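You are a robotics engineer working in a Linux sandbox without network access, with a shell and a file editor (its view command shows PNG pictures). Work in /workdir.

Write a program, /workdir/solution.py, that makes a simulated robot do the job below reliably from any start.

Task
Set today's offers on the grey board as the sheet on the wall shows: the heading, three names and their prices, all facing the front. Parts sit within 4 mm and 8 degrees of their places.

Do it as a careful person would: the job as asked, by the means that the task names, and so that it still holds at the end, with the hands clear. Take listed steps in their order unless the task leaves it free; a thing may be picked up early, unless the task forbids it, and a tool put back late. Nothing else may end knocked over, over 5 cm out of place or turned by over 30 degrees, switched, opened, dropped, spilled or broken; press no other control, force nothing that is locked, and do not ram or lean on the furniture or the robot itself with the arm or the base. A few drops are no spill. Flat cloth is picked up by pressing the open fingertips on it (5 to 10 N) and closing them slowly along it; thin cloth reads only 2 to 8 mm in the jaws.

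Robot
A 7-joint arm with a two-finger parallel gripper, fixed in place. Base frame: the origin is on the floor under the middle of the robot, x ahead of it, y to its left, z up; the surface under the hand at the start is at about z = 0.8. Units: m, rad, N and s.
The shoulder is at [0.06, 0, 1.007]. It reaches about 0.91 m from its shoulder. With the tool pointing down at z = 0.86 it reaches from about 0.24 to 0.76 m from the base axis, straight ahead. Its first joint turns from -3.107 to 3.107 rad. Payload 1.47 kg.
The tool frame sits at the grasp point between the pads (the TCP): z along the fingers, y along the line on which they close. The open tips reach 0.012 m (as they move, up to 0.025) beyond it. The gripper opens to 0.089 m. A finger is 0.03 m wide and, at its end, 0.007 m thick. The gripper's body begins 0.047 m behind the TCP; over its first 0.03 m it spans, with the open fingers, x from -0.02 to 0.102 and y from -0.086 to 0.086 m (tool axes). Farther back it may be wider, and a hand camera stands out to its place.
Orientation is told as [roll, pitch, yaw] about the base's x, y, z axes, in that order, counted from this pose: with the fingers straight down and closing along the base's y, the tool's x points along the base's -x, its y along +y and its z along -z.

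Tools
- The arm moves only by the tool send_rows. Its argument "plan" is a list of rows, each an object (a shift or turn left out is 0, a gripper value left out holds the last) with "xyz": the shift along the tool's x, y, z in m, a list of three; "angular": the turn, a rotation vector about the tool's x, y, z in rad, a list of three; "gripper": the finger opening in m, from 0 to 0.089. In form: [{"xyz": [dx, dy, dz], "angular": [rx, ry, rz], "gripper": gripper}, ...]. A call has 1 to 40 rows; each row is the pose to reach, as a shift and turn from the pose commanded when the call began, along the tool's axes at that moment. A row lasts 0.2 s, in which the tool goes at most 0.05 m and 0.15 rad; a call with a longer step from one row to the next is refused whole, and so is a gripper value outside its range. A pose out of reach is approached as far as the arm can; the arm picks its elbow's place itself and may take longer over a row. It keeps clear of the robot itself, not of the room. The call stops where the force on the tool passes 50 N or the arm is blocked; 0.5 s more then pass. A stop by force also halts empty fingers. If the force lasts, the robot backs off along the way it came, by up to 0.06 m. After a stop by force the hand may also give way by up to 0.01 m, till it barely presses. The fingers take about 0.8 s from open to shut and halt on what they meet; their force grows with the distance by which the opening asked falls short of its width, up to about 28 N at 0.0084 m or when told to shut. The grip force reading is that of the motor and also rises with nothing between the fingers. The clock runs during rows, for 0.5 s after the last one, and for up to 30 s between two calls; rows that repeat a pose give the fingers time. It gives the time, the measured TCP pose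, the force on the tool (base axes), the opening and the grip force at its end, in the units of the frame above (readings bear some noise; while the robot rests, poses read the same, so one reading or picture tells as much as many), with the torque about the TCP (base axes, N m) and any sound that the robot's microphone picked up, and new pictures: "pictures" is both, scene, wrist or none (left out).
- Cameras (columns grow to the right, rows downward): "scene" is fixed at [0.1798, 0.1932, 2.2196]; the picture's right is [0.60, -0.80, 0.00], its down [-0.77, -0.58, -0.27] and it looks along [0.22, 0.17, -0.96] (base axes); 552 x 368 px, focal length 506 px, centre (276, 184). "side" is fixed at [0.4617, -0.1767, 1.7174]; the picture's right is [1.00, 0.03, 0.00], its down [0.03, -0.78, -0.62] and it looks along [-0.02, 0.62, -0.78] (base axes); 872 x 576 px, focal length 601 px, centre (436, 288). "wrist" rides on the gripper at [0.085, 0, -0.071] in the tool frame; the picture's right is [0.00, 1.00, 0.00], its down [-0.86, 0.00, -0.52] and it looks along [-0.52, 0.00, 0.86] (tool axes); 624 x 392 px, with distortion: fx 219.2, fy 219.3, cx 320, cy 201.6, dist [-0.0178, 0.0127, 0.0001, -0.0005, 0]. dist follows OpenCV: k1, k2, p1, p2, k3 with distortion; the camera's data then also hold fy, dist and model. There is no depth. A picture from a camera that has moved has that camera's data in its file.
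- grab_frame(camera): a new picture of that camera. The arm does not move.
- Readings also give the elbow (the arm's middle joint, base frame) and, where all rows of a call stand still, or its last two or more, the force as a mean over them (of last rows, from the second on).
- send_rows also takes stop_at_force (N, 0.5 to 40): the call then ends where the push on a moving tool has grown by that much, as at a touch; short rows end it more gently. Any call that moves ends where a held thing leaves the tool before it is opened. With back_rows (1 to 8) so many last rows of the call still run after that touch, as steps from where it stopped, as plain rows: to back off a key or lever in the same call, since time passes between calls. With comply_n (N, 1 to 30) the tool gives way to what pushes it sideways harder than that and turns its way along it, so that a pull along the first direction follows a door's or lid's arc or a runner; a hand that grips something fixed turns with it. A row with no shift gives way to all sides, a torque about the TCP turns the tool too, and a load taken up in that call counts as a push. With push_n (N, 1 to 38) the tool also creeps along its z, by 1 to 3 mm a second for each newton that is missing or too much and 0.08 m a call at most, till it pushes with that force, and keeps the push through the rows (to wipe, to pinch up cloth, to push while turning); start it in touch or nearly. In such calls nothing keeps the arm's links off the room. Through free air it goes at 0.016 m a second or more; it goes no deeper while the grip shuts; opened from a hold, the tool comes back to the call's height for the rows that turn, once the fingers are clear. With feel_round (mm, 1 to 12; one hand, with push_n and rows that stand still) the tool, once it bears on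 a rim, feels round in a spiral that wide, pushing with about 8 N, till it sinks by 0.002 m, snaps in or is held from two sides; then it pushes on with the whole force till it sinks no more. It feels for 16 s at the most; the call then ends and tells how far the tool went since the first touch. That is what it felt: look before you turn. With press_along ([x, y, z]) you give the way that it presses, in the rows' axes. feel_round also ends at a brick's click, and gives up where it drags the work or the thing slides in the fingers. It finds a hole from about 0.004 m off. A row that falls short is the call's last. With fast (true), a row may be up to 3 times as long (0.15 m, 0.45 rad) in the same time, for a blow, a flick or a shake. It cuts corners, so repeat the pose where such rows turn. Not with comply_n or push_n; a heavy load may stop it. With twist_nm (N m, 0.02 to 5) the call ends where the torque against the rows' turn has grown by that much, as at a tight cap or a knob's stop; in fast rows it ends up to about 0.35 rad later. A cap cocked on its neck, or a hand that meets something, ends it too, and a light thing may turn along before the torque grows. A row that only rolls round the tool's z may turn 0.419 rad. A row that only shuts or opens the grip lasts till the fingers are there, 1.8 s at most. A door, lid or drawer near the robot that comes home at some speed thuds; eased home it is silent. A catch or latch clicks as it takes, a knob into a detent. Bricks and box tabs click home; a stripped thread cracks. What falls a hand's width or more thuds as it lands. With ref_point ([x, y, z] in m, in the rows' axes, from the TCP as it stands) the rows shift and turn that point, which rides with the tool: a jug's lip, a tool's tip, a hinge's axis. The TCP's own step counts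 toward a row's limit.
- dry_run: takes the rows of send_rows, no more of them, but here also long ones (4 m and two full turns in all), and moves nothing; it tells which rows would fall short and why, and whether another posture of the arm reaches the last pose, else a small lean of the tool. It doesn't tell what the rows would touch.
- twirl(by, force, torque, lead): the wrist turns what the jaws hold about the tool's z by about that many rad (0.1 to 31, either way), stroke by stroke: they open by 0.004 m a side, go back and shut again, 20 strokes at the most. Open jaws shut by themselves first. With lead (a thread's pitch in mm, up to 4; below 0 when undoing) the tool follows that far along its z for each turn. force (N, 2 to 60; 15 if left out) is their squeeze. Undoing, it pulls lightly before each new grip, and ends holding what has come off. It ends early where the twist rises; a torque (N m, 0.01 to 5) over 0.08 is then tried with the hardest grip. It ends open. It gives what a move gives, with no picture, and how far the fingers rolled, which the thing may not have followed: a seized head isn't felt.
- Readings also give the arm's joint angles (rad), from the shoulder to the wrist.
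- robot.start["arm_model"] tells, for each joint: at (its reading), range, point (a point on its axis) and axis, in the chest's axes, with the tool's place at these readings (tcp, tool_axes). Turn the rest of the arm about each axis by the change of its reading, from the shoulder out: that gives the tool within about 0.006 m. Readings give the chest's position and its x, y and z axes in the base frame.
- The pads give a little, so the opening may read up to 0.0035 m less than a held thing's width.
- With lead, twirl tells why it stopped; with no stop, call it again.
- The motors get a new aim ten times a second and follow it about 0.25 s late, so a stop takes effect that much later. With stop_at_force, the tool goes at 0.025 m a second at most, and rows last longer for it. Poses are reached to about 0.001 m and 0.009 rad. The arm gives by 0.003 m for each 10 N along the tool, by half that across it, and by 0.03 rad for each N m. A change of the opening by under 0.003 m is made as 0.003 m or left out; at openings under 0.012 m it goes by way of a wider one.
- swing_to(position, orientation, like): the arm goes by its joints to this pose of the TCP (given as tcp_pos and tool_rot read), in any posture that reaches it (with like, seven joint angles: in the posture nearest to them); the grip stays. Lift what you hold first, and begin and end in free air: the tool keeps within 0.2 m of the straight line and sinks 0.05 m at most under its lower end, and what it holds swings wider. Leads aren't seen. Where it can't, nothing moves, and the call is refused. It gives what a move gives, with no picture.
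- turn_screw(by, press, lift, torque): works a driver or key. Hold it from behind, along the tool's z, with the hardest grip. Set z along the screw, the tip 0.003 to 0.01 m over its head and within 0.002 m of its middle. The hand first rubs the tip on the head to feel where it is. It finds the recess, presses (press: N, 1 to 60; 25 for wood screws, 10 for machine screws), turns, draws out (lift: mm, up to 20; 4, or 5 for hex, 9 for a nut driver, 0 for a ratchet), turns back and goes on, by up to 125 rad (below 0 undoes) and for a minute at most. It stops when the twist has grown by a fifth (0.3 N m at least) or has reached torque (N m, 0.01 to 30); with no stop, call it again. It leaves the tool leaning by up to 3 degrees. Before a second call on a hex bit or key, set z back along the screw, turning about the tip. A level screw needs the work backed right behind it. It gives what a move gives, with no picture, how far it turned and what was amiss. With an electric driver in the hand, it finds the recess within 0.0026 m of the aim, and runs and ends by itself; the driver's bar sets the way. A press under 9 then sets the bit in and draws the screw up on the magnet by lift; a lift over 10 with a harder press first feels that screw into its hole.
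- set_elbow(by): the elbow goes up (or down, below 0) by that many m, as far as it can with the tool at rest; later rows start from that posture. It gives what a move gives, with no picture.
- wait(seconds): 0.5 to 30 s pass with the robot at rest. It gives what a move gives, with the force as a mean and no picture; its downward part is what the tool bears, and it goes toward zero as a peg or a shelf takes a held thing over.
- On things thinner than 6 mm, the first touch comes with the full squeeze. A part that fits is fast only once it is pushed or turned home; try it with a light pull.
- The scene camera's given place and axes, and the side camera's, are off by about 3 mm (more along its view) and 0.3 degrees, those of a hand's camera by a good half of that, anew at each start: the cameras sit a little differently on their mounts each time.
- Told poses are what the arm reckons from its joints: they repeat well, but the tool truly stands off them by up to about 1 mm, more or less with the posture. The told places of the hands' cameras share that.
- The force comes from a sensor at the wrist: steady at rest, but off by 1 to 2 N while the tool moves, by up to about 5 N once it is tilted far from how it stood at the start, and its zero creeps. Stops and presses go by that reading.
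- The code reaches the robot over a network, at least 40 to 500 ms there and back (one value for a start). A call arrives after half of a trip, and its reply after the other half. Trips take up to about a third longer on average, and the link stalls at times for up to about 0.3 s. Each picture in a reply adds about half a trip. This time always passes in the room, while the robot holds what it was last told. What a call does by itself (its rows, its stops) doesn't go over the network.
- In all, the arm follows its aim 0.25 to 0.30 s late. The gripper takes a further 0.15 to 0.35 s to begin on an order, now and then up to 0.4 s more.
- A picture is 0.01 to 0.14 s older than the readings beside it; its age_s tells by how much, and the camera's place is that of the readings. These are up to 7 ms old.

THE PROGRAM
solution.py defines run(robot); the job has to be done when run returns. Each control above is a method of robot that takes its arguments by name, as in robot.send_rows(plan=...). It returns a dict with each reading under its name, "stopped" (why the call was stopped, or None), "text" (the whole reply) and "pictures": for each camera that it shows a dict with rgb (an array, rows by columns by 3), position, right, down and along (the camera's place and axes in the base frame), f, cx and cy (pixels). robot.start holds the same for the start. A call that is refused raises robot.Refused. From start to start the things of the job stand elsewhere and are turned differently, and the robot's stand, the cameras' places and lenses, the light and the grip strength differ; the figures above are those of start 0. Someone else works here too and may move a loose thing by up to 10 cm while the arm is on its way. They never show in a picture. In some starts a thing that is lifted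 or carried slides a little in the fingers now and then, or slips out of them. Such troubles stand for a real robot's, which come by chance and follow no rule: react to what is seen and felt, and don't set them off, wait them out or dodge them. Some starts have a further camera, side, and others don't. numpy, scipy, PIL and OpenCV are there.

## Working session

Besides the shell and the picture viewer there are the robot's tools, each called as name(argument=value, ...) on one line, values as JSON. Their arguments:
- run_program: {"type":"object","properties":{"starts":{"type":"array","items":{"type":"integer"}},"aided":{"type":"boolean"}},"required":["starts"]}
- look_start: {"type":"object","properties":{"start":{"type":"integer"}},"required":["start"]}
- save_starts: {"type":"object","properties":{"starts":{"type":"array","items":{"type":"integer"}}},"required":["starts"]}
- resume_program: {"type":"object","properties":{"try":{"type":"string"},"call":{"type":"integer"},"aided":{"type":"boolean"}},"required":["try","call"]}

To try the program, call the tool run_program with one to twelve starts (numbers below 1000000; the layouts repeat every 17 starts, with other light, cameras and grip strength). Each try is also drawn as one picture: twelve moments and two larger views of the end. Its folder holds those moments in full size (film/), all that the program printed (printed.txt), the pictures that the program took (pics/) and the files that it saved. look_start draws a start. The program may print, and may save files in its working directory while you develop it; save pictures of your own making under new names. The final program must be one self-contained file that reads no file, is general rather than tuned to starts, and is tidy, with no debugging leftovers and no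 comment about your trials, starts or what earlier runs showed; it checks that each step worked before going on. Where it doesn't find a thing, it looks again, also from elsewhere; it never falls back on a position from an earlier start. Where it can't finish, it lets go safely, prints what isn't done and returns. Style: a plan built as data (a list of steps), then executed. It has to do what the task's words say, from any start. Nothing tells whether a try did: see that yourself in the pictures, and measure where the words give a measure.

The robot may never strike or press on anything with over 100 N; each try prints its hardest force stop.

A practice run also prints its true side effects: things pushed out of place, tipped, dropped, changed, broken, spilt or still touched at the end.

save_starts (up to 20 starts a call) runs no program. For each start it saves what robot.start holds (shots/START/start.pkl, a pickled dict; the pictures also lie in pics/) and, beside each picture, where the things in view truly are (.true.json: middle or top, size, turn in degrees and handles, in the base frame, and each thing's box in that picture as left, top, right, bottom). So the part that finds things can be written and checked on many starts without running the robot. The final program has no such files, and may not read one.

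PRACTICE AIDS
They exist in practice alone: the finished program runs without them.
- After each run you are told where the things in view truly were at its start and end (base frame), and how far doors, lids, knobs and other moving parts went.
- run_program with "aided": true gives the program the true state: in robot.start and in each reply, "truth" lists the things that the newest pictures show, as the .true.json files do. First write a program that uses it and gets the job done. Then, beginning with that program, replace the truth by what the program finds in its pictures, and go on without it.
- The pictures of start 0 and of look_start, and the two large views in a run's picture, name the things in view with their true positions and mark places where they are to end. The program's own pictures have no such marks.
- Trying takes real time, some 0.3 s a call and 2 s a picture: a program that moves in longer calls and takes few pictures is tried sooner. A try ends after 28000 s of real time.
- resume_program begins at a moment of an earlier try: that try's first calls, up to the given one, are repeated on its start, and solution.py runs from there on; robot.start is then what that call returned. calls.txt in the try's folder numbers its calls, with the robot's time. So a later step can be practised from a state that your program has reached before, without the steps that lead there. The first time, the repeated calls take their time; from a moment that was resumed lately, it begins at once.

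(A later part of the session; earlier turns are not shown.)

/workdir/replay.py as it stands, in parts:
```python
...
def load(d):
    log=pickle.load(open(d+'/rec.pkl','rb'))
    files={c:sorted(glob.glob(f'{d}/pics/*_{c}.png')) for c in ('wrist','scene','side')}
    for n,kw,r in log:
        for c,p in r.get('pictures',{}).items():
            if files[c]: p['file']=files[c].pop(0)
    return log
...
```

```bash
cd /workdir && cat src/p40_loose.py src/p45_regrasp.py
```

```text
# ---------------------------------------------------------------- finding a part that has fallen

@dataclass
class Box:
    """A solid by its middle, its axes and its half sizes. A part's front is its -y side, its top +z."""
    centre: np.ndarray
    axes: np.ndarray
    half: np.ndarray
    kind: str = "part"

    @classmethod
    def on(cls, rack, low, high, kind):
        return cls(rack.world(np.add(low, high) / 2), rack.axes, np.subtract(high, low) / 2, kind)

    def points(self, counts=(2, 2, 2)):
        spread = np.meshgrid(*(np.linspace(-size, size, count) for size, count in zip(self.half, counts)))
        return self.centre + np.stack(spread, -1).reshape(-1, 3) @ self.axes.T


class Room:
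    """All that is known to stand in the room, as boxes and as a map of heights."""
    CELL, CELLS = 0.001, 1400

    def __init__(self, board, holders, wall, loose=()):
        self.board = board
        front, side = COUNTER_FRONT, COUNTER_SIDE
        self.boxes = [Box.on(board, (-side, front, -0.8), (side, wall, 0.0), "counter"),
                      Box.on(board, (-0.7, wall, -0.8), (0.7, 0.7, 1.0), "other"),
                      Box.on(board, (-0.7, -0.7, -0.8), (-side - 0.02, wall, 0.17), "other"), *loose]
        for rack in [board] + holders:
            self.boxes += [Box.on(rack, *block, "board" if rack is board else "holder") for block in rack.blocks]
            for slot, (x, y, rim, length) in enumerate(rack.slots):
                half = np.array([length + SLOT_PLAY, THICK + SLOT_PLAY, 0.0002]) / 2
                self.boxes.append(Box.on(rack, (x, y, rim) - half, (x, y, rim) + half, "slot"))
                if slot in rack.parts:
                    self.boxes.append(Box.on(rack, *rack.part_box(slot), "part"))
        self.heights = np.zeros((self.CELLS, self.CELLS), np.float32)
        for box in sorted(self.boxes, key=lambda box: box.centre[2] + box.half[2]):
            top = box.centre[2] + box.half[2] - SLOT_DEPTH * (box.kind == "slot")
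            cv2.fillConvexPoly(self.heights, cv2.convexHull(self.cells(box.points())), float(top))

    def cells(self, points):
        cells = self.board.local(points)[..., :2] / self.CELL + self.CELLS / 2
        return np.round(cells).astype(np.int32).clip(0, self.CELLS - 1)

    def grown(self, margin):
        """The room with all things wider by the margin (or narrower, below 0)."""
        room, size = copy.copy(self), 2 * int(round(abs(margin) / self.CELL)) + 1
        room.heights = (cv2.dilate if margin > 0 else cv2.erode)(self.heights, np.ones((size, size), np.uint8))
        return room

    def clearance(self, points):
        cells = self.cells(points)
        return points[..., 2] - self.heights[cells[..., 1], cells[..., 0]]

    def draw(self, view):
        """For each pixel: how far the known room is, and the number of the box's side that shows there."""
        rows, columns = view.rgb.shape[:2]
        pixels = np.dstack(np.meshgrid(np.arange(columns), np.arange(rows))).reshape(-1, 1, 2)
        flat = cv2.undistortPoints((pixels - view.centre) / view.focal, np.eye(3), view.dist)
        rays = unit(np.insert(flat, 2, 1.0, axis=2) @ view.axes).reshape(rows, columns, 3)
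        depth, label = np.full((rows, columns), 9.0), np.full((rows, columns), 3)
        for number, box in enumerate(self.boxes):
            left, top = np.floor(view.project(box.points()).min(0)).astype(int).clip(0) * (box.half.max() < 0.2)
            right, bottom = np.ceil(view.project(box.points()).max(0)).astype(int).clip(0) + 2 + 999 * (box.half.max() >= 0.2)
            window = np.s_[top:bottom, left:right]
            way, eye = rays[window] @ box.axes + 1e-12, (view.pos - box.centre) @ box.axes
            enter, leave = (-np.sign(way) * box.half - eye) / way, ((np.sign(way) * box.half - eye) / way).min(2)
            hit = (0 < enter.max(2)) & (enter.max(2) < np.minimum(leave, depth[window]))
            depth[window][hit], label[window][hit] = enter.max(2)[hit], 3 * number + enter.argmax(2)[hit]
        return depth, label


def edge_directions(picture):
    """For each of twelve directions, the pixels on a sharp edge that runs about that way."""
    smooth = cv2.GaussianBlur(picture, (0, 0), 0.9)
    dx, dy = (cv2.Sobel(smooth, cv2.CV_32F, 1 - k, k, scale=125) for k in (0, 1))
    steepness = np.hypot(dx, dy).max(2)
    least = max(6.0, 2 * np.median(steepness))
    edges = cv2.Canny(dx.astype(np.int16), dy.astype(np.int16), least, 1.6 * least, L2gradient=True) > 0
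    edges &= cv2.morphologyEx(steepness, cv2.MORPH_TOPHAT, np.ones((5, 5), np.uint8)) > 0.7 * least
    doubled = np.angle(((dy - 1j * dx) ** 2).sum(2))
    return [edges & (np.abs(wrap(doubled - k * np.pi / 6)) < 0.6) for k in range(12)]


def distance_to(mask):
    return cv2.distanceTransform((~mask).astype(np.uint8), cv2.DIST_L2, 5)


class Clues:
    """What a view shows that the known room does not explain: edges, and patches of the part's colour."""

    def __init__(self, view, room, part):
        self.view = view
        self.depth, label = room.draw(view)
        kinds = np.array([box.kind for box in room.boxes])[label // 3]
        blind = (kinds == "part") | (kinds == "other") | view.hand_mask() | ((kinds == "counter") & (label != 2))
        blind[[0, -1]] = blind[:, [0, -1]] = True
        self.open = distance_to(blind) > 2.5
        shades = np.random.default_rng(0).random((label.max() + 1, 3), np.float32)
        seen, known = edge_directions(np.log(view.rgb + 0.08)), edge_directions(shades[label])
        fresh = self.open & (distance_to(kinds == "slot") > 0)
        self.any_gaps = np.array([distance_to(edges) for edges in seen])
        self.gaps = np.array([distance_to(edges & fresh & (distance_to(old) > 2.5)) for edges, old in zip(seen, known)])
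        self.patch = self.colour_patch(part, kinds, label % 3 == 2) * self.open

    def colour_patch(self, part, kinds, level):
        """1 where the part's colour shows, -1 where another does, and between where the view cannot tell."""
        rgb = cv2.GaussianBlur(self.view.rgb, (0, 0), 0.8)
        colour = np.median(part.face.reshape(-1, 3), 0)
        hue_gap = np.abs(rgb / rgb.sum(2, keepdims=True) - colour / colour.sum()).sum(2)
        if part.length > TILE:
            alike = cv2.morphologyEx((hue_gap < 0.2).astype(np.uint8), cv2.MORPH_CLOSE, np.ones((7, 7), np.uint8))
            return 2.0 * alike - 1
        light, treads = rgb.mean(2), level & (kinds == "board")
        grey = np.percentile(light[treads], 80) if treads.any() else 0.5
        sure = (light > 1.35 * grey) | ((distance_to(kinds != "holder") > 2) & (light > 0.5 * grey))
        sure &= distance_to(kinds == "counter") > 2
        return np.where(hue_gap > 0.16, -1.0, np.where(sure, 1.0, -0.3 * (kinds != "counter")))

    def pixels(self, points):
        """Rows and columns of the points, and which of them the view can tell about."""
        size = np.array(self.open.shape[::-1])
        columns, rows = np.moveaxis(np.round(self.view.project(points)).astype(int).clip(0, size - 1), -1, 0)
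        near = np.linalg.norm(points - self.view.pos, axis=-1) < self.depth[rows, columns] + 0.003
        return rows, columns, self.open[rows, columns] & near

    def hint(self, points):
        """How much there is to be explained near each point."""
        rows, columns, clear = self.pixels(points)
        busy = cv2.GaussianBlur(10.0 * (self.gaps.min(0) == 0) * (self.patch > -1) + 2 * self.patch.clip(0), (0, 0), 10)
        return np.where(clear, np.minimum(busy[rows, columns], 1.0), 0.2)

    def support(self, centres, axes, half, slack):
        """How well boxes at these places agree with the view: the sum over points, and their number."""
        ends = np.array([(x, y, z) for y in (-1, 1) for x, z in ((0, -1), (0, 1), (-1, 0), (1, 0))])
        along = np.abs(ends[:, ::-1]) * [1, 0, 1]
        rim = ends[:, None] + np.linspace(-0.8, 0.8, 5)[:, None] * along[:, None]

        def placed(points):
            return self.pixels(centres[:, None, None] + np.einsum("nij,ekj->neki", axes, points, optimize=True))
        rows, columns, clear = placed(rim * (half - 0.0003))
        eye = np.einsum("nji,nj->ni", axes, self.view.pos - centres)
        clear &= (eye[:, None] * ends > half).any(2)[..., None]
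        slant = np.arctan2(rows[..., -1] - rows[..., 0], columns[..., -1] - columns[..., 0])
        at = np.round(slant * 12 / np.pi).astype(int)[..., None] % 12, rows, columns
        on_edge = sum(0.5 / (1 + (gaps[at] / slack) ** 2) for gaps in (self.gaps, self.any_gaps))
        rows, columns, seen = placed(rim[:, ::2] * (half - 0.001 - 0.0005 * slack))
        inside = seen * np.minimum(self.patch[rows, columns], 0.4 * slack)
        return (clear * (on_edge - 0.35)).sum((1, 2)) + 0.6 * inside.sum((1, 2)), clear.sum((1, 2))


def find_loose(part, views, room, around, radius, seed=0):
    """The box of a part that lies about somewhere in the views, and how sure that is (1 is perfect)."""
    chance = np.random.default_rng(seed)
    half = np.array([part.length, THICK, HEIGHT]) / 2
    clues, narrow, wide = [Clues(view, room, part) for view in views], room.grown(-0.001), room.grown(0.002)
    corners = Box(np.zeros(3), np.eye(3), half).points((5, 2, 5))

    def merit(centres, axes, slack):
        body = centres[:, None] + np.einsum("nij,kj->nki", axes, corners)
        sunk = np.minimum(-narrow.clearance(body).min(1), 0.012 / slack ** 2)
        afloat = np.minimum(wide.clearance(body).min(1), 0.012)
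        unreal = (np.maximum(sunk, afloat) - 0.0012 * slack).clip(0)
        return sum(each.support(centres, axes, half, slack)[0] for each in clues) - 500 * len(views) * unreal

    ground = grid(around, *room.board.axes.T[:2], 2 * radius, 2 * radius, 0.004).reshape(-1, 3)
    ground = ground - room.clearance(ground)[:, None] * UP
    places = (ground[:, None] + np.arange(0.004, 0.045, 0.005)[:, None] * UP).reshape(-1, 3)
    places = places[np.abs(places[:, 2] - COUNTER_Z - 0.07) < 0.08]
    hints = np.exp(np.mean([np.log(each.hint(places) + 0.02) for each in clues], 0)) ** 5
    count = 40000
    centres = places[chance.choice(len(places), count, p=hints / hints.sum())] + chance.normal(0, 0.002, (count, 3))
    upright = Rotation.from_matrix(np.array([np.roll(np.eye(3), k, 0) for k in chance.integers(0, 3, count)]))
    leaning = Rotation.from_rotvec(chance.normal(0, 0.5, (count, 3)) * (chance.random((count, 1)) < 0.5))
    axes = (leaning * Rotation.from_euler("z", chance.uniform(0, np.pi, count)) * upright).as_matrix()
    for k, slot in enumerate(box for box in room.boxes if box.kind == "slot"):
        centres[k], axes[k] = slot.centre + (HEIGHT / 2 - SLOT_DEPTH) * UP, slot.axes
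    for keep, slack, rounds in ((2500, 4.0, 10), (800, 3.0, 20), (250, 2.0, 40), (60, 1.3, 80), (15, 1.0, 120)):
        merits = merit(centres, axes, slack)
        best = np.argsort(-merits)[:keep]
        centres, axes, merits = centres[best], axes[best], merits[best]
        for _ in range(rounds):
            stride = 0.0005 * slack * chance.lognormal(0, 0.8, (keep, 1))
            new_centres = centres + stride * chance.normal(size=(keep, 3))
            swing = 1.5 * stride * chance.normal(size=(keep, 3)) / np.hypot(np.roll(half, 1), np.roll(half, 2))
            new_axes = axes @ Rotation.from_rotvec(swing).as_matrix()
            new_merits = merit(new_centres, new_axes, slack)
            better = new_merits > merits
            centres[better], axes[better], merits[better] = new_centres[better], new_axes[better], new_merits[better]
    best = merits.argmax()
    points = sum(each.support(centres, axes, half, 1.0)[1][best] for each in clues)
    return Box(centres[best], axes[best], half), merits[best] / (0.65 * points + 15)


def facing(part, box, views, room):
    """The box turned so that its front and top are the part's, and whether the lettering was seen."""
    def agreement(axes):
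        middle = box.centre + axes @ [0, -THICK / 2, SLOT_DEPTH / 2]
        points = grid(middle, axes[:, 0], axes[:, 2], part.length, HEIGHT - SLOT_DEPTH, 0.0006)
        found = []
        for view in views:
            sight = points + np.linspace(0.004, 0.12, 30)[:, None, None, None] * unit(view.pos - points)
            clear = view.shows(points) & (room.clearance(sight).min(0) > 0)
            clear = distance_to(np.pad(~clear[1:-1, 1:-1], 1, constant_values=True)) > 5
            if unit(view.pos - middle) @ -axes[:, 1] > 0.25 and clear.mean() > 0.4:
                seen, known = (clear * strokes(picture[..., 1], 2.0) for picture in (view.sample(points), part.face))
                match = cv2.matchTemplate(np.pad(seen, 4), known, cv2.TM_CCORR).max()
                found.append(match / (np.linalg.norm(seen) * np.linalg.norm(known) + 1e-9))
        return max(found, default=0.5)
    turns = [box.axes * signs for signs in ((1, 1, 1), (-1, -1, 1), (-1, 1, -1), (1, -1, -1))]
    scores = [agreement(axes) + 0.01 * axes[2, 2] for axes in turns]
    return replace(box, axes=turns[np.argmax(scores)]), max(scores) > 0.6


# ---------------------------------------------------------------- standing a fallen part up again

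def tip_reach(opening):
    """How far the fingertips stand beyond the TCP."""
    return np.sqrt(0.055 ** 2 - (opening / 2 - 0.009) ** 2) - 0.03


def hand_points(shut, opening):
    """Points on the hand in its own frame, over all that the fingers pass between two openings."""
    fingers = [(x, side * y, back - tip_reach(shut)) for side in (-1, 1) for x in np.linspace(-0.015, 0.015, 5)
               for back in (0, 0.005, 0.01, 0.017, 0.025, 0.034, 0.044, 0.055)
               for y in np.linspace(shut / 2, opening / 2 + 0.007 + 0.4 * back, 3)]
    width = 0.056 + 0.35 * opening
    body = [(x, y, 0.036 + 0.15 * abs(y)) for x in np.linspace(-0.021, 0.021, 5) for y in np.linspace(-width, width, 15)]
    camera = [(x, y, 0.052) for x in np.linspace(-0.107, -0.03, 8) for y in np.linspace(-0.055, 0.055, 11)]
    camera += [(-0.11, y, z) for y in np.linspace(-0.055, 0.055, 11) for z in (0.07, 0.09, 0.11)]
    wrist = [(0.043 * np.cos(angle), 0.056 * np.sin(angle), z) for angle in np.linspace(0, 2 * np.pi, 16, endpoint=False)
             for z in np.arange(0.075, 0.16, 0.012)]
    wrist += [(0.06 * np.cos(angle), 0.06 * np.sin(angle), z) for angle in np.linspace(0, 2 * np.pi, 12, endpoint=False)
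              for z in np.arange(0.17, 0.31, 0.035)]
    return np.array(fingers + body + camera + wrist)


def turns_left(half, up):
    """How many quarter turns in the hand a part needs when this axis of it points up."""
    if up[2]:
        return 0 if up[2] > 0 else 2
    return 2 if up[1] and 2 * half[0] > WIDE_OPEN else 1


@dataclass
class Grasp:
    """A way to take a fallen part. 'held' is the part in the hand's frame.

    'up' is the part's axis that is to point up when it is put down, or None if it can go to the board.
    """
    cost: float
    pose: Pose
    held: Box
    width: float
    opening: float
    margin: float
    up: np.ndarray = None

    def fits(self, pose, room):
        points = pose.pos + hand_points(self.width, self.opening) @ pose.frame.T
        return room.clearance(points).min() > 0.0005 and pose.plus(0.06 * UP).spare_reach() > 0.005

    def stand_off(self, pose):
        """The pose from which the open fingers slide over the part."""
        way = unit(pose.frame[2] * [1, 0, 1])
        ahead = (self.held.points() @ way).max() - (hand_points(self.width, self.opening)[:240] @ way).min()
        return pose.plus((ahead + 0.008) * pose.frame @ way)


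def hand_frames(box):
    """The hand's frames in which the pads lie on two opposite sides of the box, with the width between."""
    for across in range(3):
        one, other = box.axes[:, (across + 1) % 3], box.axes[:, (across + 2) % 3]
        for sign, angle in product((1, -1), np.radians(np.arange(0, 360, 7.5))):
            y, z = sign * box.axes[:, across], np.cos(angle) * one + np.sin(angle) * other
            if 2 * box.half[across] < 0.07 and z[2] > np.cos(MOST_LEAN):
                yield across, np.column_stack([np.cross(y, z), y, z])


def grasps(box, front_known, room):
    """All ways to take a fallen part that keep clear of the room, the most useful first."""
    rooms = {margin: room.grown(margin) for margin in (0.004, 0.001)}
    pad = np.array([(x, 0, z) for x in np.arange(-0.014, 0.015, 0.002) for z in np.arange(0.001, 0.03, 0.002)])
    found = []
    for across, frame in hand_frames(box):
        pose = Pose.of(box.centre, frame @ TOOL_DOWN, 0.0)
        yaw = wound(box.centre, pose.yaw, WRIST_RANGE - 0.5 * np.arccos(frame[2, 2]))
        if abs(wrap(yaw - pose.yaw)) > 1e-6:
            continue
        width, axes = 2 * box.half[across], frame.T @ box.axes
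        extent = np.abs(axes) @ box.half
        tips = np.array([(x, 0, extent[2] - depth) for x in np.linspace(-1, 1, 11) * extent[0]
                         for depth in np.arange(0.005, 0.04, 0.001)])
        area = 4e-6 * (np.abs((tips[:, None] + pad) @ axes) < box.half).all(2).sum(1)
        tips, area = tips[area > 3.5e-5], area[area > 3.5e-5]
        tcps = tips + tip_reach(width) * UP
        for margin, grown in rooms.items():
            opening = width + 0.004 + 2.5 * margin
            hand = hand_points(width, opening)
            free = grown.clearance(box.centre + (tcps @ frame.T)[:, None] + hand @ frame.T).min(1) > 0.0008
            costs = (0.4 * (margin < 0.002) + 0.5 * (1 - frame[2, 2]) + 0.004 / np.sqrt(area)
                     + 2 * np.linalg.norm(tips, axis=1))
            choices = [(up, 2 * turns_left(box.half, up) + 0.5 * (1 - (axes @ up)[2]),
                        (tcps @ axes @ up + (hand @ axes @ up).min() > 0.0008 - np.abs(up) @ box.half))
                       for up in np.vstack([np.eye(3), -np.eye(3)]) if (axes @ up)[2] > np.cos(MOST_LEAN)]
            if front_known and across == 1 and axes[2, 2] > 0.999:
                choices.append((None, -3.0, (np.abs(tips[:, 0]) < 0.001) & (tips[:, 2] > 0.0005) & (tips[:, 2] < 0.008)))
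            for up, cost, allowed in choices:
                for k in [k for k in np.argsort(costs) if free[k] and allowed[k]][:1]:
                    found.append(Grasp(cost + costs[k], Pose(box.centre + frame @ tcps[k], yaw, pose.roll, pose.pitch),
                                       Box(-tcps[k], axes, box.half), width, opening, margin, up))
    for grasp in sorted(found, key=lambda grasp: grasp.cost):
        way = grasp.stand_off(grasp.pose).pos - grasp.pose.pos
        if all(grasp.fits(grasp.pose.plus(share * way), rooms[grasp.margin]) for share in np.linspace(0, 1, 5)):
            yield grasp


def resting_poses(grasp, room):
    """The poses that put the held part down on the free counter in front of the board."""
    held, wide = grasp.held, room.grown(0.006)
    up = held.axes @ grasp.up
    pitch, height = np.arctan2(-up[0], up[2]), np.abs(grasp.up) @ held.half
    lengthwise = 1 if height > HEIGHT / 2 else np.argmax(held.half * (grasp.up == 0))
    across = turn("y", pitch) @ held.axes[:, lengthwise]
    for skew, (x, y), half_turns in product((0.0, 0.4, -0.4, 1.57), FREE_SPOTS, (0, 1)):
        centre = room.board.world([x, y, height])
        wish = room.board.yaw - np.arctan2(across[1], across[0]) + np.pi * half_turns + skew
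        pose = Pose(centre, wound(centre, wish, WRIST_RANGE - 0.5 * abs(pitch)), 0.0, pitch)
        pose = pose.plus(-pose.frame @ held.centre)
        body = pose.pos + held.points((9, 3, 5)) @ pose.frame.T
        if abs(wrap(pose.yaw - wish)) < 1e-6 and grasp.fits(pose, wide) and wide.clearance(body).min() > -0.001:
            yield pose
```

```bash
cd /workdir && cat dev_tail.py dev_drop.py dev_collect.py dev.py tplan.py replay.py; cat solution.py | tail -40; cut -c1-200 runs/011_start4/printed.txt | tail -n +19
```

```text
# ---- development harness (not part of the final program)
import pickle as _pickle, time as _time
np.set_printoptions(precision=3, suppress=True, linewidth=200)
_LOG = []
_REC = None
def log(*a):
    line = f"[{len(_REC.log) - 1 if _REC else 0}] " + " ".join(f"{x:.3f}" if isinstance(x, (float, np.floating)) else str(x) for x in a)
    _LOG.append(line)
    if _ECHO: print(line)
_ECHO = False
class _Rec:
    def __init__(s, robot):
        s._r = robot; s.start = robot.start; s.Refused = robot.Refused; s.log = [('start', {}, s._strip(robot.start))]
    def _strip(s, r):
        r = dict(r); r['pictures'] = {c: {k: v for k, v in p.items() if k != 'rgb'} for c, p in (r.get('pictures') or {}).items()}
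        return r
    def __getattr__(s, n):
        f = getattr(s._r, n)
        def g(**kw):
            try: r = f(**kw)
            except s.Refused as e:
                s.log.append((n, kw, {'refused': str(e)})); raise
            s.log.append((n, kw, s._strip(r))); return r
        return g
_run = run
def run(robot):
    global _REC
    _REC = rec = _Rec(robot); t = _time.time(); _LOG.clear()
    try: _run(rec)
    finally:
        if not _ECHO:
            _pickle.dump(rec.log, open('rec.pkl', 'wb')); open('log.txt', 'w').write("\n".join(_LOG) + "\n")
        print('real s', round(_time.time() - t), 'cpu', round(_time.process_time()))

# ---- test-only: lets parts fall at random moments of the carry, to practise the recovery
import random as _random
_DROP_P = 0.4
_DROP_ROWS = (3, 22)
class _Dropper:
    def __init__(s, robot):
        s._r = robot; s.start = robot.start; s.Refused = robot.Refused
        s.rng = _random.Random(int(np.asarray(robot.start['pictures']['wrist']['rgb'], np.int64).sum()))
        s.left = None; s.armed = False
    def __getattr__(s, n): return getattr(s._r, n)
    def arm_once(s):
        s.left = s.rng.randint(*_DROP_ROWS) if s.rng.random() < _DROP_P else None
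    def send_rows(s, **kw):
        plan = kw['plan']
        if s.left is not None and ('stop_at_force' in kw or 'push_n' in kw or 'gripper' in plan[0]): s.left = None
        if s.left is not None:
            if s.left < len(plan):
                k = s.left; s.left = None
                rows = [dict(r, gripper=0.016) if i >= k else r for i, r in enumerate(plan[:k + 3])]
                s._r.send_rows(plan=rows, pictures='none')
                r = dict(s._r.send_rows(plan=[{'gripper': 0.0}], pictures=kw.get('pictures', 'none')))
                r['stopped'] = 'stopped in row 1: the held thing left the tool (test)'
                log('TESTDROP')
                return r
            s.left -= len(plan)
        return s._r.send_rows(**kw)
_take = Job.take
_carry = Job.carry
def _carry2(self, *poses, **o):
    if len(poses) == 4 and abs(poses[3].pos[2] - poses[0].pos[2] - 0.058) < 1e-6: self.arm.robot.arm_once()
    return _carry(self, *poses, **o)
Job.carry = _carry2
def _run(robot):
    robot = _Dropper(robot)
    job = Job(robot)
    for plan in (job.survey_plan, job.work_plan):
        for step in plan():
            try:
                step.action(*step.arguments)
            except Trouble as trouble:
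                log("TROUBLE", step.what, trouble)
                job.arm.settle()
                if job.grip and job.arm.opening < 0.003:
                    at = job.board.local(job.arm.pose.pos)
                    spot = Rack([], [], job.board.world([at[0], min(at[1], 0.05), 0]), job.board.yaw)
                    job.grip = None
                    log("LOOKS", step.arguments[1], spot.origin.tolist())
                    try:
                        job.look_from(spot, (-0.07, -0.02, 0.26), 0.0, pictures="both")
                        job.look_from(spot, (0.0, -0.15, 0.24), np.pi / 2, -0.2)
                        job.look_from(spot, (0.07, -0.02, 0.26), -np.pi)
                        job.look_from(spot, (0.0, 0.05, 0.26), -np.pi / 2)
                    except Trouble as t: log("LOOK TROUBLE", t)
                    log("LOOKED")
                elif job.grip:
                    job.let_go(); job.withdraw(); return
    job.withdraw()
import sys,time,glob,re
exec(''.join(open(f).read() for f in sorted(glob.glob('src/p[0-9]*.py'))))
from replay import *
from mont import mont
np.set_printoptions(precision=1,suppress=True,linewidth=200)
def log(*a): pass
def prepared(d):
    """arm with calibration and board, from a recorded run"""
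    L=load(d); fake=Fake(d); job=Job(fake); job.find_board(); job.calibrate()
    return job,L
def view_at(job,L,i,cam='wrist'):
    job.arm.reply=fill(L[i][2]); return job.arm.view(cam)
def things(r):
    tr=r.get('truth') or []
    return tr['things'] if isinstance(tr,dict) else tr
from tloc import *
cases=pickle.load(open('tmp/cases.pkl','rb')); found=pickle.load(open('tmp/found0.pkl','rb'))
def desc(g): return f"w{g.width*1000:.0f} m{g.margin*1000:.0f} r{np.degrees(g.pose.roll):.0f} p{np.degrees(g.pose.pitch):.0f}"
for c in cases:
    if c['name'] not in found or (sys.argv[1:] and c['name'] not in sys.argv): continue
    views,board,holders,part=unpack(c); room=Room(board,holders,c['wall']); box=Box(*found[c['name']]); t=time.time()
    s=f"{c['name']} {np.round(board.local(box.centre)*1000).astype(int)} up{np.round(box.axes[2],1)}:"
    for n in range(5):
        for g in grasps(box,True,room):
            put=None if g.up is None else next(resting_poses(g,room),None)
            if g.up is None or put: break
        else: s+=' STUCK'; break
        s+=' | '+desc(g)
        if g.up is None: s+=' done'; break
        s+=f" >p{np.degrees(put.pitch):.0f}"
        box=Box(put.pos+put.frame@g.held.centre,put.frame@g.held.axes,box.half)
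    print(s,f'{time.time()-t:.0f}s',flush=True)
import pickle,glob,cv2,numpy as np,os
def load(d):
    log=pickle.load(open(d+'/rec.pkl','rb'))
    files={c:sorted(glob.glob(f'{d}/pics/*_{c}.png')) for c in ('wrist','scene','side')}
    for n,kw,r in log:
        for c,p in r.get('pictures',{}).items():
            if files[c]: p['file']=files[c].pop(0)
    return log
def fill(r):
    r=dict(r); r['pictures']={c:dict(p,rgb=cv2.imread(p['file'])[:,:,::-1].copy()) for c,p in r.get('pictures',{}).items() if 'file' in p}
    return r
class End(BaseException): pass
class Fake:
    class Refused(Exception): pass
    def __init__(s,d):
        s.log=load(d); s.i=0; s.start=fill(s.log[0][2])
    def __getattr__(s,n):
        def g(**kw):
            s.i+=1
            if s.i>=len(s.log): raise End()
            m,k,r=s.log[s.i]
            if m!=n: print('DIVERGED at',s.i,m,n); raise End()
            if 'refused' in r: raise s.Refused(r['refused'])
            return fill(r)
        return g

def run(robot):
    job = Job(robot)
    for plan in (job.survey_plan, job.work_plan):
        for step in plan():
            try:
                step.action(*step.arguments)
            except Trouble as trouble:
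                print(f"Not done: {step.what} ({trouble}).")
                log("TROUBLE", step.what, trouble)
                job.arm.look(pictures="both")
                if job.grip:
                    spot = Rack([], [], job.arm.pose.pos * [1, 1, 0] + 0.8 * UP, job.board.yaw)
                    job.grip = None
                    job.look_from(spot, (-0.07, -0.03, 0.28), 0.0)
                    job.look_from(spot, (0.07, -0.03, 0.28), -np.pi)
                    job.look_from(spot, (0.0, -0.16, 0.24), np.pi / 2, -0.3)
                job.withdraw()
                if plan == job.survey_plan:
                    return
    job.withdraw()
def run(robot):
    arm = Arm(robot)
    def dry(*poses):
        s = arm.pose
        rows = [{"xyz": ((p.pos - s.pos) @ s.axes).tolist(), "angular": Rotation.from_matrix(s.axes.T @ p.axes).as_rotvec().tolist()} for p in poses]
        try:
            r = robot.dry_run(plan=rows); print({k: v for k, v in r.items() if k != 'pictures'})
        except robot.Refused as e: print('refused', e)
    p = Pose(np.array([0.33, 0.15, 1.05]), wound([0.33, 0.15], -np.pi / 4))
    arm.go(p)
    print(arm.reply['joint angles'])
    b = np.arctan2(0.15, 0.27)
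    r = robot.swing_to(position=arm.reply['tcp_pos'], orientation=arm.reply['tool_rot'], like=[b, -0.3, 0, 1.9, 0, 1.45, b - np.pi - p.yaw])
    print(r['text'])
    arm.reply = r; arm.settle()
    dry(Pose(p.pos, p.yaw, 0, 0.9))
    dry(Pose(p.pos, p.yaw, 0, 0.9), Pose(p.pos + [0.7, 0, 0], p.yaw, 0, 0.9), p)
    dry(Pose(p.pos, p.yaw + 2, 0, 0), Pose(p.pos, p.yaw - 2.5, 0, 0))
    dry(Pose(np.array([0.25, 0.15, 0.85]), -np.pi * 0.75, 0, -0.9), Pose(np.array([0.25, 0.15, 0.85]), -np.pi * 0.75, 0, 0.9))
```

```bash
cd /workdir && cat tloc.py | head -40; ls runs | tr '\n' ' '; cat > tj.py <<'E'
import sys,glob,pickle,numpy as np
np.set_printoptions(precision=1,suppress=True,linewidth=200)
for d in sorted(glob.glob(sys.argv[1])):
    try: L=pickle.load(open(d+'/rec.pkl','rb'))
    except Exception: continue
    J=np.array([r['joint angles'] for n,k,r in L if 'joint angles' in r])
    short=[i for i,(n,k,r) in enumerate(L) if 'short' in r.get('text','') or 'out of reach' in r.get('text','')]
    first=np.argmax(np.abs(J[:,2])>0.9) if (np.abs(J[:,2])>0.9).any() else None
    print(d[5:],len(L),'j0',J[0],'j1',round(J[:,0].min(),1),round(J[:,0].max(),1),'j3',round(J[:,2].min(),1),round(J[:,2].max(),1),'first',first,'n',(np.abs(J[:,2])>0.9).sum(),'short',short[:6])
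E
python3 tj.py 'runs/0[01][09]_*'; python3 - <<'E'
import pickle
s=pickle.load(open('/workdir/shots/0/start.pkl','rb'))
for j in s['arm_model']['joints'] if 'joints' in s['arm_model'] else s['arm_model']: print(j)
E
```

```text
from dev import *
import pickle
def unpack(c):
    views=[]
    for d in c['views']:
        v=View.__new__(View); v.__dict__.update(d); views.append(v)
    return views,Rack(**c['board']),[Rack(**h) for h in c['holders']],Part(c['length'],c['face'],None,0)
def overlay(v,box,size=70,sc=2):
    im=np.clip(v.rgb[...,::-1]*170,0,255).astype(np.uint8); p=v.project(box.centre).astype(int).clip(0,[623,391])
    im=np.pad(im,((size,size),(size,size),(0,0)))[p[1]:p[1]+2*size,p[0]:p[0]+2*size]
    im=cv2.resize(im,None,fx=sc,fy=sc,interpolation=cv2.INTER_CUBIC)
    q=(v.project(box.points())-p+size+0.5)*sc-0.5
    for a in range(8):
        for b in (1,2,4):
            if a&b: cv2.line(im,tuple((q[a]*16).astype(int)),tuple((q[a^b]*16).astype(int)),(0,0,255),1,cv2.LINE_AA,4)
    return im
if __name__=='__main__':
    cases=pickle.load(open('tmp/cases.pkl','rb')); ims=[]
    try: found=pickle.load(open('tmp/found.pkl','rb'))
    except Exception: found={}
    for k,c in enumerate(cases):
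        if sys.argv[1:] and c['name'] not in sys.argv[1:] and c['name'].split('/')[0] not in sys.argv[1:]: continue
        views,board,holders,part=unpack(c); t=time.time()
        loose=[Box(*found[o['name']]) for o in cases[:k] if o['name'].split('/')[0]==c['name'].split('/')[0] and o['name'] in found]
        room=Room(board,holders,c['wall'],loose)
        box,m=find_loose(part,views,room)
        err=np.linalg.norm(box.centre-c['truth'][0]['centre'])*1000 if c['truth'] else -1
        print(c['name'],f"merit {m:.2f} err {err:.1f} tilt {np.degrees(np.arccos(abs(box.axes[2,2]))):.0f}/{c['truth'][0]['tilt'] if c['truth'] else None} t {time.time()-t:.1f}",flush=True)
        if err<4: found[c['name']]=(box.centre,box.axes,box.half)
        if err>2.5 or err<0 or c['name'] in sys.argv:
            for v in views:
                ims.append(overlay(v,box)); cv2.putText(ims[-1],c['name'],(4,14),0,0.5,(0,255,255),1)
    pickle.dump(found,open('tmp/found.pkl','wb'))
    if ims: mont(ims[:24],'tmp/a.png',4)
002_start0 003_start0 004_start0 005_start5 006_start4 006_start6 006_start9 007_start0 008_start1 008_start2 008_start3 008_start4 008_start5 008_start7 009_start10 009_start11 009_start12 009_start13 009_start14 009_start15 009_start16 009_start5 009_start6 009_start7 009_start8 009_start9 010_start0 010_start1 010_start10 010_start13 010_start16 010_start2 010_start3 010_start4 010_start5 010_start6 010_start8 010_start9 011_start4 009_start10 173 j0 [ 1.5 -0.9 -0.8  1.9 -0.6  1.9 -2.4] j1 0.5 1.8 j3 -1.4 0.1 first 1 n 58 short []
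009_start11 167 j0 [ 0.9  0.   0.   1.6 -0.   1.5 -2.2] j1 0.2 1.0 j3 -0.3 0.7 first None n 0 short []
009_start12 145 j0 [ 1.1 -0.7 -0.3  2.  -0.2  1.8 -2.4] j1 0.2 1.2 j3 -0.3 1.0 first 41 n 2 short []
009_start13 148 j0 [ 0.8 -0.2 -0.1  1.9 -0.   1.5 -2.5] j1 -0.0 0.8 j3 -0.1 0.9 first None n 0 short []
009_start14 153 j0 [ 1.4 -0.1  0.   1.6  0.   1.6 -1.7] j1 0.2 1.4 j3 -0.2 0.6 first None n 0 short []
009_start15 144 j0 [ 1.1 -0.5  0.   2.1  0.   1.5 -2. ] j1 0.1 1.1 j3 -0.1 0.8 first None n 0 short []
009_start16 257 j0 [ 1.3 -0.1  0.   1.9  0.   1.4 -1.8] j1 0.2 1.7 j3 -1.5 0.2 first 232 n 15 short []
009_start5 28 j0 [ 0.8  0.   0.   1.7  0.   1.4 -2.3] j1 -0.0 0.8 j3 -0.1 0.7 first None n 0 short []
009_start6 141 j0 [ 1.5 -0.5 -0.9  1.7 -0.4  1.8 -2.5] j1 0.2 1.5 j3 -0.9 0.3 first None n 0 short []
009_start7 155 j0 [ 1.1 -0.4  0.   2.2  0.   1.4 -2. ] j1 -2.1 1.2 j3 -0.0 2.4 first 25 n 121 short []
009_start8 168 j0 [ 1.1 -0.4  0.   2.1  0.   1.5 -2. ] j1 0.2 1.1 j3 -0.3 0.6 first None n 0 short []
009_start9 157 j0 [ 1.  -0.3  0.   1.8  0.   1.6 -2.1] j1 0.3 1.1 j3 -0.7 0.4 first None n 0 short []
010_start0 202 j0 [ 1.1 -0.1  0.   1.9  0.   1.4 -2. ] j1 0.0 1.1 j3 -0.4 0.6 first None n 0 short []
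010_start1 171 j0 [ 0.8 -0.2 -0.1  1.9 -0.   1.5 -2.5] j1 0.1 1.1 j3 -0.5 0.6 first None n 0 short []
010_start10 177 j0 [ 1.5 -0.9 -0.8  1.9 -0.6  1.9 -2.4] j1 0.5 1.8 j3 -1.6 0.1 first 1 n 91 short []
010_start13 145 j0 [ 0.8 -0.2 -0.1  1.9 -0.   1.5 -2.5] j1 -0.1 0.8 j3 -0.1 0.9 first 35 n 2 short []
010_start16 164 j0 [ 1.3 -0.1  0.   1.9  0.   1.4 -1.8] j1 -0.1 1.4 j3 -0.8 0.3 first None n 0 short []
010_start2 141 j0 [ 1.1 -0.1  0.   1.5  0.   1.7 -2. ] j1 -0.2 1.1 j3 -0.3 0.7 first None n 0 short []
010_start3 154 j0 [ 1.3 -0.6 -0.5  1.9 -0.3  1.8 -2.4] j1 0.2 1.3 j3 -0.6 0.3 first None n 0 short []
010_start4 184 j0 [-1.5 -0.7  0.8  1.8  0.5  1.8  2.4] j1 -2.9 0.1 j3 0.6 2.5 first 6 n 178 short [133]
010_start5 160 j0 [ 0.8  0.   0.   1.7  0.   1.4 -2.3] j1 -0.5 0.8 j3 -0.1 1.0 first 41 n 4 short []
010_start6 147 j0 [ 1.5 -0.5 -0.9  1.7 -0.4  1.8 -2.5] j1 0.2 1.5 j3 -0.9 0.3 first None n 0 short []
010_start8 176 j0 [ 1.1 -0.4  0.   2.1  0.   1.5 -2. ] j1 0.1 1.1 j3 -0.3 0.8 first None n 0 short []
010_start9 185 j0 [ 1.  -0.3  0.   1.8  0.   1.6 -2.1] j1 0.0 1.1 j3 -0.7 0.4 first None n 0 short []
at
range
point
axis
slides
tcp
tool_axes
```

```bash
cd /workdir && python3 - <<'E'
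import pickle,numpy as np
np.set_printoptions(precision=2,suppress=True,linewidth=200)
s=pickle.load(open('/workdir/shots/0/start.pkl','rb'))
print(np.array(s['arm_model']['range']).T)
for d,rng in (('009_start7',range(18,30)),('010_start4',list(range(0,12))+[131,132,133,134])):
    L=pickle.load(open(f'runs/{d}/rec.pkl','rb'))
    for i in rng:
        r=L[i][2]; print(d,i,np.array(r['tcp_pos']),np.array(r['tool_rot']),np.array(r['joint angles']),np.array(r['elbow']))
E
grep -E "over|depth|felt" runs/009_start10/log.txt | head -30 | cut -c1-170
```

```text
[[-3.05 -2.02 -3.05 -0.05 -3.05 -1.66 -3.05]
 [ 3.05  2.06  3.05  3.16  3.05  3.11  3.05]]
009_start7 18 [0.59 0.21 0.93] [-0.   -0.35  0.72] [0.07 0.17 0.29 2.06 0.13 0.6  2.68] [0.16 0.02 1.29]
009_start7 19 [0.36 0.4  0.99] [ 0.   -0.16 -2.95] [ 0.35  0.24  0.6   1.71 -0.02  1.35  0.76] [0.15 0.07 1.28]
009_start7 20 [0.21 0.61 0.9 ] [ 0.    0.   -0.73] [ 0.73  0.77  0.88  1.4  -0.59  1.25 -0.76] [0.2  0.18 1.2 ]
009_start7 21 [0.21 0.61 0.86] [-0.    0.   -0.73] [ 0.74  0.82  0.84  1.45 -0.63  1.16 -0.73] [0.21 0.19 1.18]
009_start7 22 [0.21 0.61 0.86] [ 0.    0.   -0.74] [ 0.74  0.82  0.84  1.45 -0.63  1.16 -0.73] [0.21 0.19 1.18]
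009_start7 23 [0.19 0.58 0.86] [ 0.01  0.   -0.74] [ 0.69  0.73  0.87  1.61 -0.61  1.09 -0.68] [0.2  0.17 1.2 ]
009_start7 24 [0.18 0.58 0.85] [ 0.01  0.   -0.73] [ 0.69  0.73  0.87  1.62 -0.62  1.09 -0.68] [0.21 0.17 1.2 ]
009_start7 25 [0.18 0.58 0.9 ] [ 0.01  0.   -0.73] [ 0.68  0.67  0.91  1.57 -0.56  1.18 -0.71] [0.2  0.16 1.22]
009_start7 26 [0.25 0.66 0.9 ] [ 0.   -0.   -0.73] [ 0.95  1.01  0.76  0.88 -0.63  1.44 -0.89] [0.19 0.24 1.13]
009_start7 27 [0.26 0.66 0.86] [ 0.   -0.   -0.73] [ 0.92  1.06  0.79  0.95 -0.69  1.35 -0.86] [0.2  0.24 1.12]
009_start7 28 [0.26 0.66 0.86] [ 0.   -0.   -0.73] [ 0.92  1.06  0.79  0.95 -0.69  1.35 -0.86] [0.2  0.24 1.12]
009_start7 29 [0.26 0.66 0.92] [ 0.    0.   -0.73] [ 0.97  1.02  0.79  0.8  -0.65  1.5  -0.9 ] [0.18 0.24 1.13]
010_start4 0 [ 0.42 -0.05  1.16] [0. 0. 0.] [-1.55 -0.73  0.84  1.79  0.54  1.84  2.45] [0.09 0.17 1.25]
010_start4 1 [0.46 0.09 1.12] [ 0.   -0.    2.88] [-0.78 -0.34  0.81  1.82  0.24  1.55  0.26] [0.04 0.07 1.3 ]
010_start4 2 [0.5  0.22 1.08] [-0.    0.   -0.78] [-0.38  0.07  0.87  1.67 -0.05  1.43 -1.86] [0.12 0.02 1.3 ]
010_start4 3 [0.54 0.28 1.  ] [ 0.   -0.    2.63] [ 0.02  0.34  0.6   1.58 -0.19  1.28  1.16] [0.2  0.03 1.27]
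010_start4 4 [0.55 0.29 0.98] [0.   0.   2.36] [ 0.07  0.36  0.55  1.59 -0.2   1.24  1.45] [0.2  0.04 1.26]
010_start4 5 [0.53 0.25 0.99] [-0.    0.   -2.36] [-0.2   0.27  0.78  1.72 -0.2   1.23 -0.16] [0.18 0.01 1.28]
010_start4 6 [0.57 0.26 0.98] [ 0.    0.01 -0.78] [-0.3   0.55  1.02  1.54 -0.47  1.32 -1.59] [ 0.24 -0.01  1.24]
010_start4 7 [0.53 0.25 1.  ] [ 0.   -0.3   0.14] [-1.01  0.23  1.62  2.03 -0.46  0.89 -2.46] [ 0.14 -0.03  1.29]
010_start4 8 [0.56 0.26 1.22] [ 0.   -0.85  0.13] [-1.48  0.38  2.25  1.88 -0.95  0.91 -2.19] [ 0.11 -0.07  1.29]
010_start4 9 [0.46 0.35 1.24] [ 0.01 -0.85  0.33] [-1.4   0.43  2.46  1.91 -0.93  1.01 -2.16] [ 0.11 -0.08  1.29]
010_start4 10 [0.38 0.44 1.  ] [ 0.   -0.01 -0.73] [-1.5  -0.3   2.34  1.68  0.22  1.26 -1.61] [0.09 0.12 1.28]
010_start4 11 [0.36 0.39 0.93] [ 0.   -0.35  0.59] [-1.37  0.1   2.33  2.33 -0.36  0.58 -2.5 ] [0.1  0.01 1.3 ]
010_start4 131 [0.72 0.05 0.99] [ 0.   -0.01 -1.34] [-2.7  -0.91  2.27  0.82  0.64  1.61 -1.96] [0.3  0.07 1.16]
010_start4 132 [0.72 0.05 0.99] [ 0.   -0.   -0.78] [-2.72 -0.9   2.33  0.83  0.6   1.59 -2.51] [0.3  0.07 1.16]
010_start4 133 [0.72 0.04 0.99] [-0.   -0.09 -2.94] [-2.9  -1.08  2.27  0.41  0.74  1.87 -0.28] [0.34 0.03 1.12]
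010_start4 134 [0.71 0.13 0.9 ] [-0.   -0.    2.17] [-2.37 -1.11  1.9   1.08  1.02  1.52  0.76] [0.29 0.15 1.12]
[17] hover 2 0.970 [ 0.442  0.729 -0.021]
[23] hover 4 0.930 [0.335 2.299 0.018]
[28] over 0 0.986 [ 0.629  0.046 -0.079] grip [-0.199  0.221  0.05 ] [0.115 0.067 0.147]
[29] depth 12.501 [-0.3, 0.3, 1.2]
[32] hover 2 0.980 [-0.426  0.046  0.018]
[37] over 1 1.000 [ 0.538  0.338 -0.038] grip [0.367 0.267 0.15 ] [-0.029  0.011 -0.032]
[38] depth 12.639 [-0.6, -0.8, 2.1]
[41] hover 0 0.960 [-0.388 -0.087  0.02 ]
[46] over 2 0.991 [0.41  0.522 0.001] grip [0.1   0.252 0.617] [-0.353 -0.007  0.147]
[47] depth 1.512 [-0.4, -0.2, -0.5]
[48] depth 2 11.814 [-1.4, -0.9, 2.9]
[51] hover 3 0.960 [ 0.618 -0.034  0.023]
[56] over 3 1.000 [0.627 0.324 0.003] grip [0.167 0.206 0.2  ] [-0.172 -0.009 -0.272]
[57] depth 12.330 [-0.8, -0.8, 3.0]
[61] hover 3 0.880 [-0.282  0.155  0.028]
[66] over 4 1.000 [ 0.364 -0.257 -0.088] grip [0.233 0.228 0.1  ] [ 0.153 -0.002  0.18 ]
[67] depth 12.641 [-0.6, -0.2, 2.6]
[70] hover 7 0.940 [ 0.101 -0.527  0.027]
[75] over 5 0.995 [ 0.415 -0.461 -0.049] grip [ 0.3    0.387 -0.   ] [ 0.086 -0.003 -0.055]
[76] depth 2.582 [-0.4, -0.3, -0.2]
[77] depth 2 2.382 [-0.5, -0.1, -0.4]
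[78] felt 12.678 [ -0.012  -2.263 -10.3  ] [0.0, -0.1, -0.4] stopped in row 3: it sank and bears again, or is held from two sides; the commanded pose is now the measured 
[81] hover 1 0.920 [-0.122  0.544  0.029]
[86] over 6 0.994 [ 0.106 -1.241 -0.026] grip [0.7   0.219 0.25 ] [-0.029 -0.001  0.181]
[87] depth 12.853 [-0.7, -0.5, 2.6]
[90] hover 0 0.850 [-0.496  0.209  0.026]
[95] over 7 1.000 [ 0.01  -0.867 -0.03 ] grip [-0.067  0.275  0.517] [ 0.124 -0.002  0.416]
[96] depth 12.083 [-0.9, -0.2, 2.8]
[99] hover 4 0.970 [ 0.526 -0.333  0.031]
[105] hover 8 0.950 [0.217 1.636 0.028]
```

View /workdir/start0/pics/000_side.png

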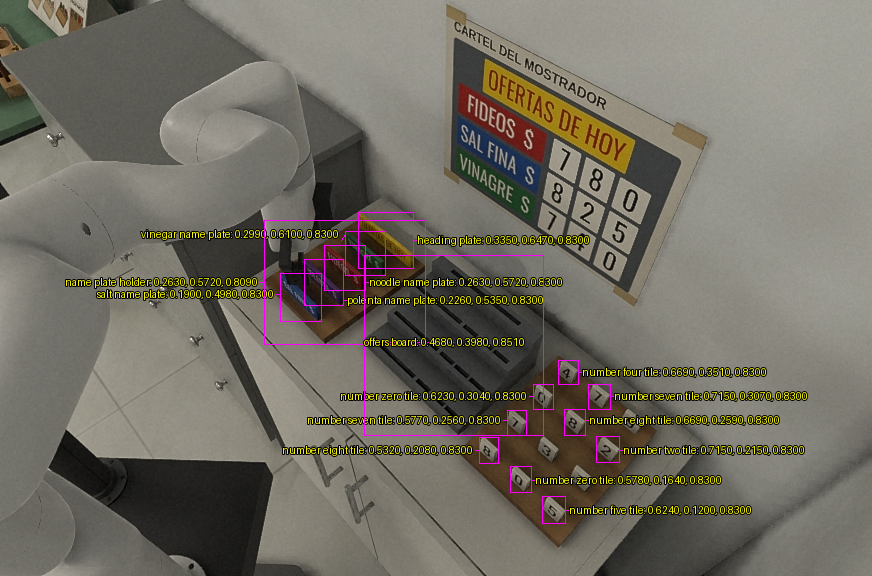

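```bash
cd /workdir && cat mkcases.py | head -40; python3 - <<'E'
import json,glob
for s in range(17):
    f=glob.glob(f'shots/{s}/**/*scene*.true.json',recursive=True)
    if not f: continue
    t=json.load(open(f[0])); t=t['things'] if isinstance(t,dict) else t
    if s==0: print([x['name'] for x in t])
    print(s,sorted({x['foot_top_z'][0] for x in t if 'foot_top_z' in x}),end='; ')
E
```

```text
# replays the recorded runs and stores, for each drop, the known room and the views
from dropset import *
import pickle
src=open('runs/010_start0/solution.py').read()
cases=[]
for d in sys.argv[1:]:
    G={'__name__':'x'}; exec(open(d+'/solution.py').read(),G)
    L,cs=drop_cases(d); fake=Fake(d); G['_ECHO']=False
    G['log']=lambda *a:None
    jobs=[]; J=G['Job']; oi=J.__init__
    def init(s,r): oi(s,r); jobs.append(s)
    J.__init__=init
    ol=J.look_from; got={}
    def lf(s,*a,**k):
        v=ol(s,*a,**k)
        for c in cs:
            if fake.i in c[3]:
                rk=lambda r:dict(slots=r.slots,blocks=r.blocks,origin=r.origin.copy(),yaw=r.yaw,parts=dict.fromkeys(r.parts))
                p=s.wanted[c[0]]
                e=got.setdefault(c[0],dict(name=f"{d[14:]}/{c[0]}",views=[],board=rk(s.board),holders=[rk(h) for h in s.holders],wall=s.wall,length=p.length,face=p.face,truth=c[4][:1],first=c is cs[0],
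                    others=[k[4][0]['centre'] for k in cs if k[4] and k[2]<c[2]]))
                e['views'].append(dict(v.__dict__))
        return v
    J.look_from=lf
    try: G['_run'](fake)
    except End: pass
    cases+=got.values(); print(d,len(got),len(cs),flush=True)
pickle.dump(cases,open('tmp/cases.pkl','wb'))
['heading plate', 'noodle name plate', 'number seven tile', 'number eight tile', 'number zero tile', 'salt name plate', 'number eight tile', 'number two tile', 'number five tile', 'vinegar name plate', 'number seven tile', 'number four tile', 'number zero tile', 'polenta name plate', 'name plate holder', 'offers board']
0 [0.8, 0.806]; 1 [0.8, 0.806]; 2 [0.8, 0.806]; 3 [0.8, 0.806]; 4 [0.806]; 5 [0.8, 0.806]; 6 [0.8, 0.806]; 7 [0.8, 0.806]; 8 [0.8, 0.806]; 9 [0.8, 0.806]; 10 [0.806]; 11 [0.8, 0.806]; 12 [0.806]; 13 [0.8, 0.806]; 14 [0.8, 0.806]; 15 [0.8, 0.806]; 16 [0.8, 0.806]; 
```

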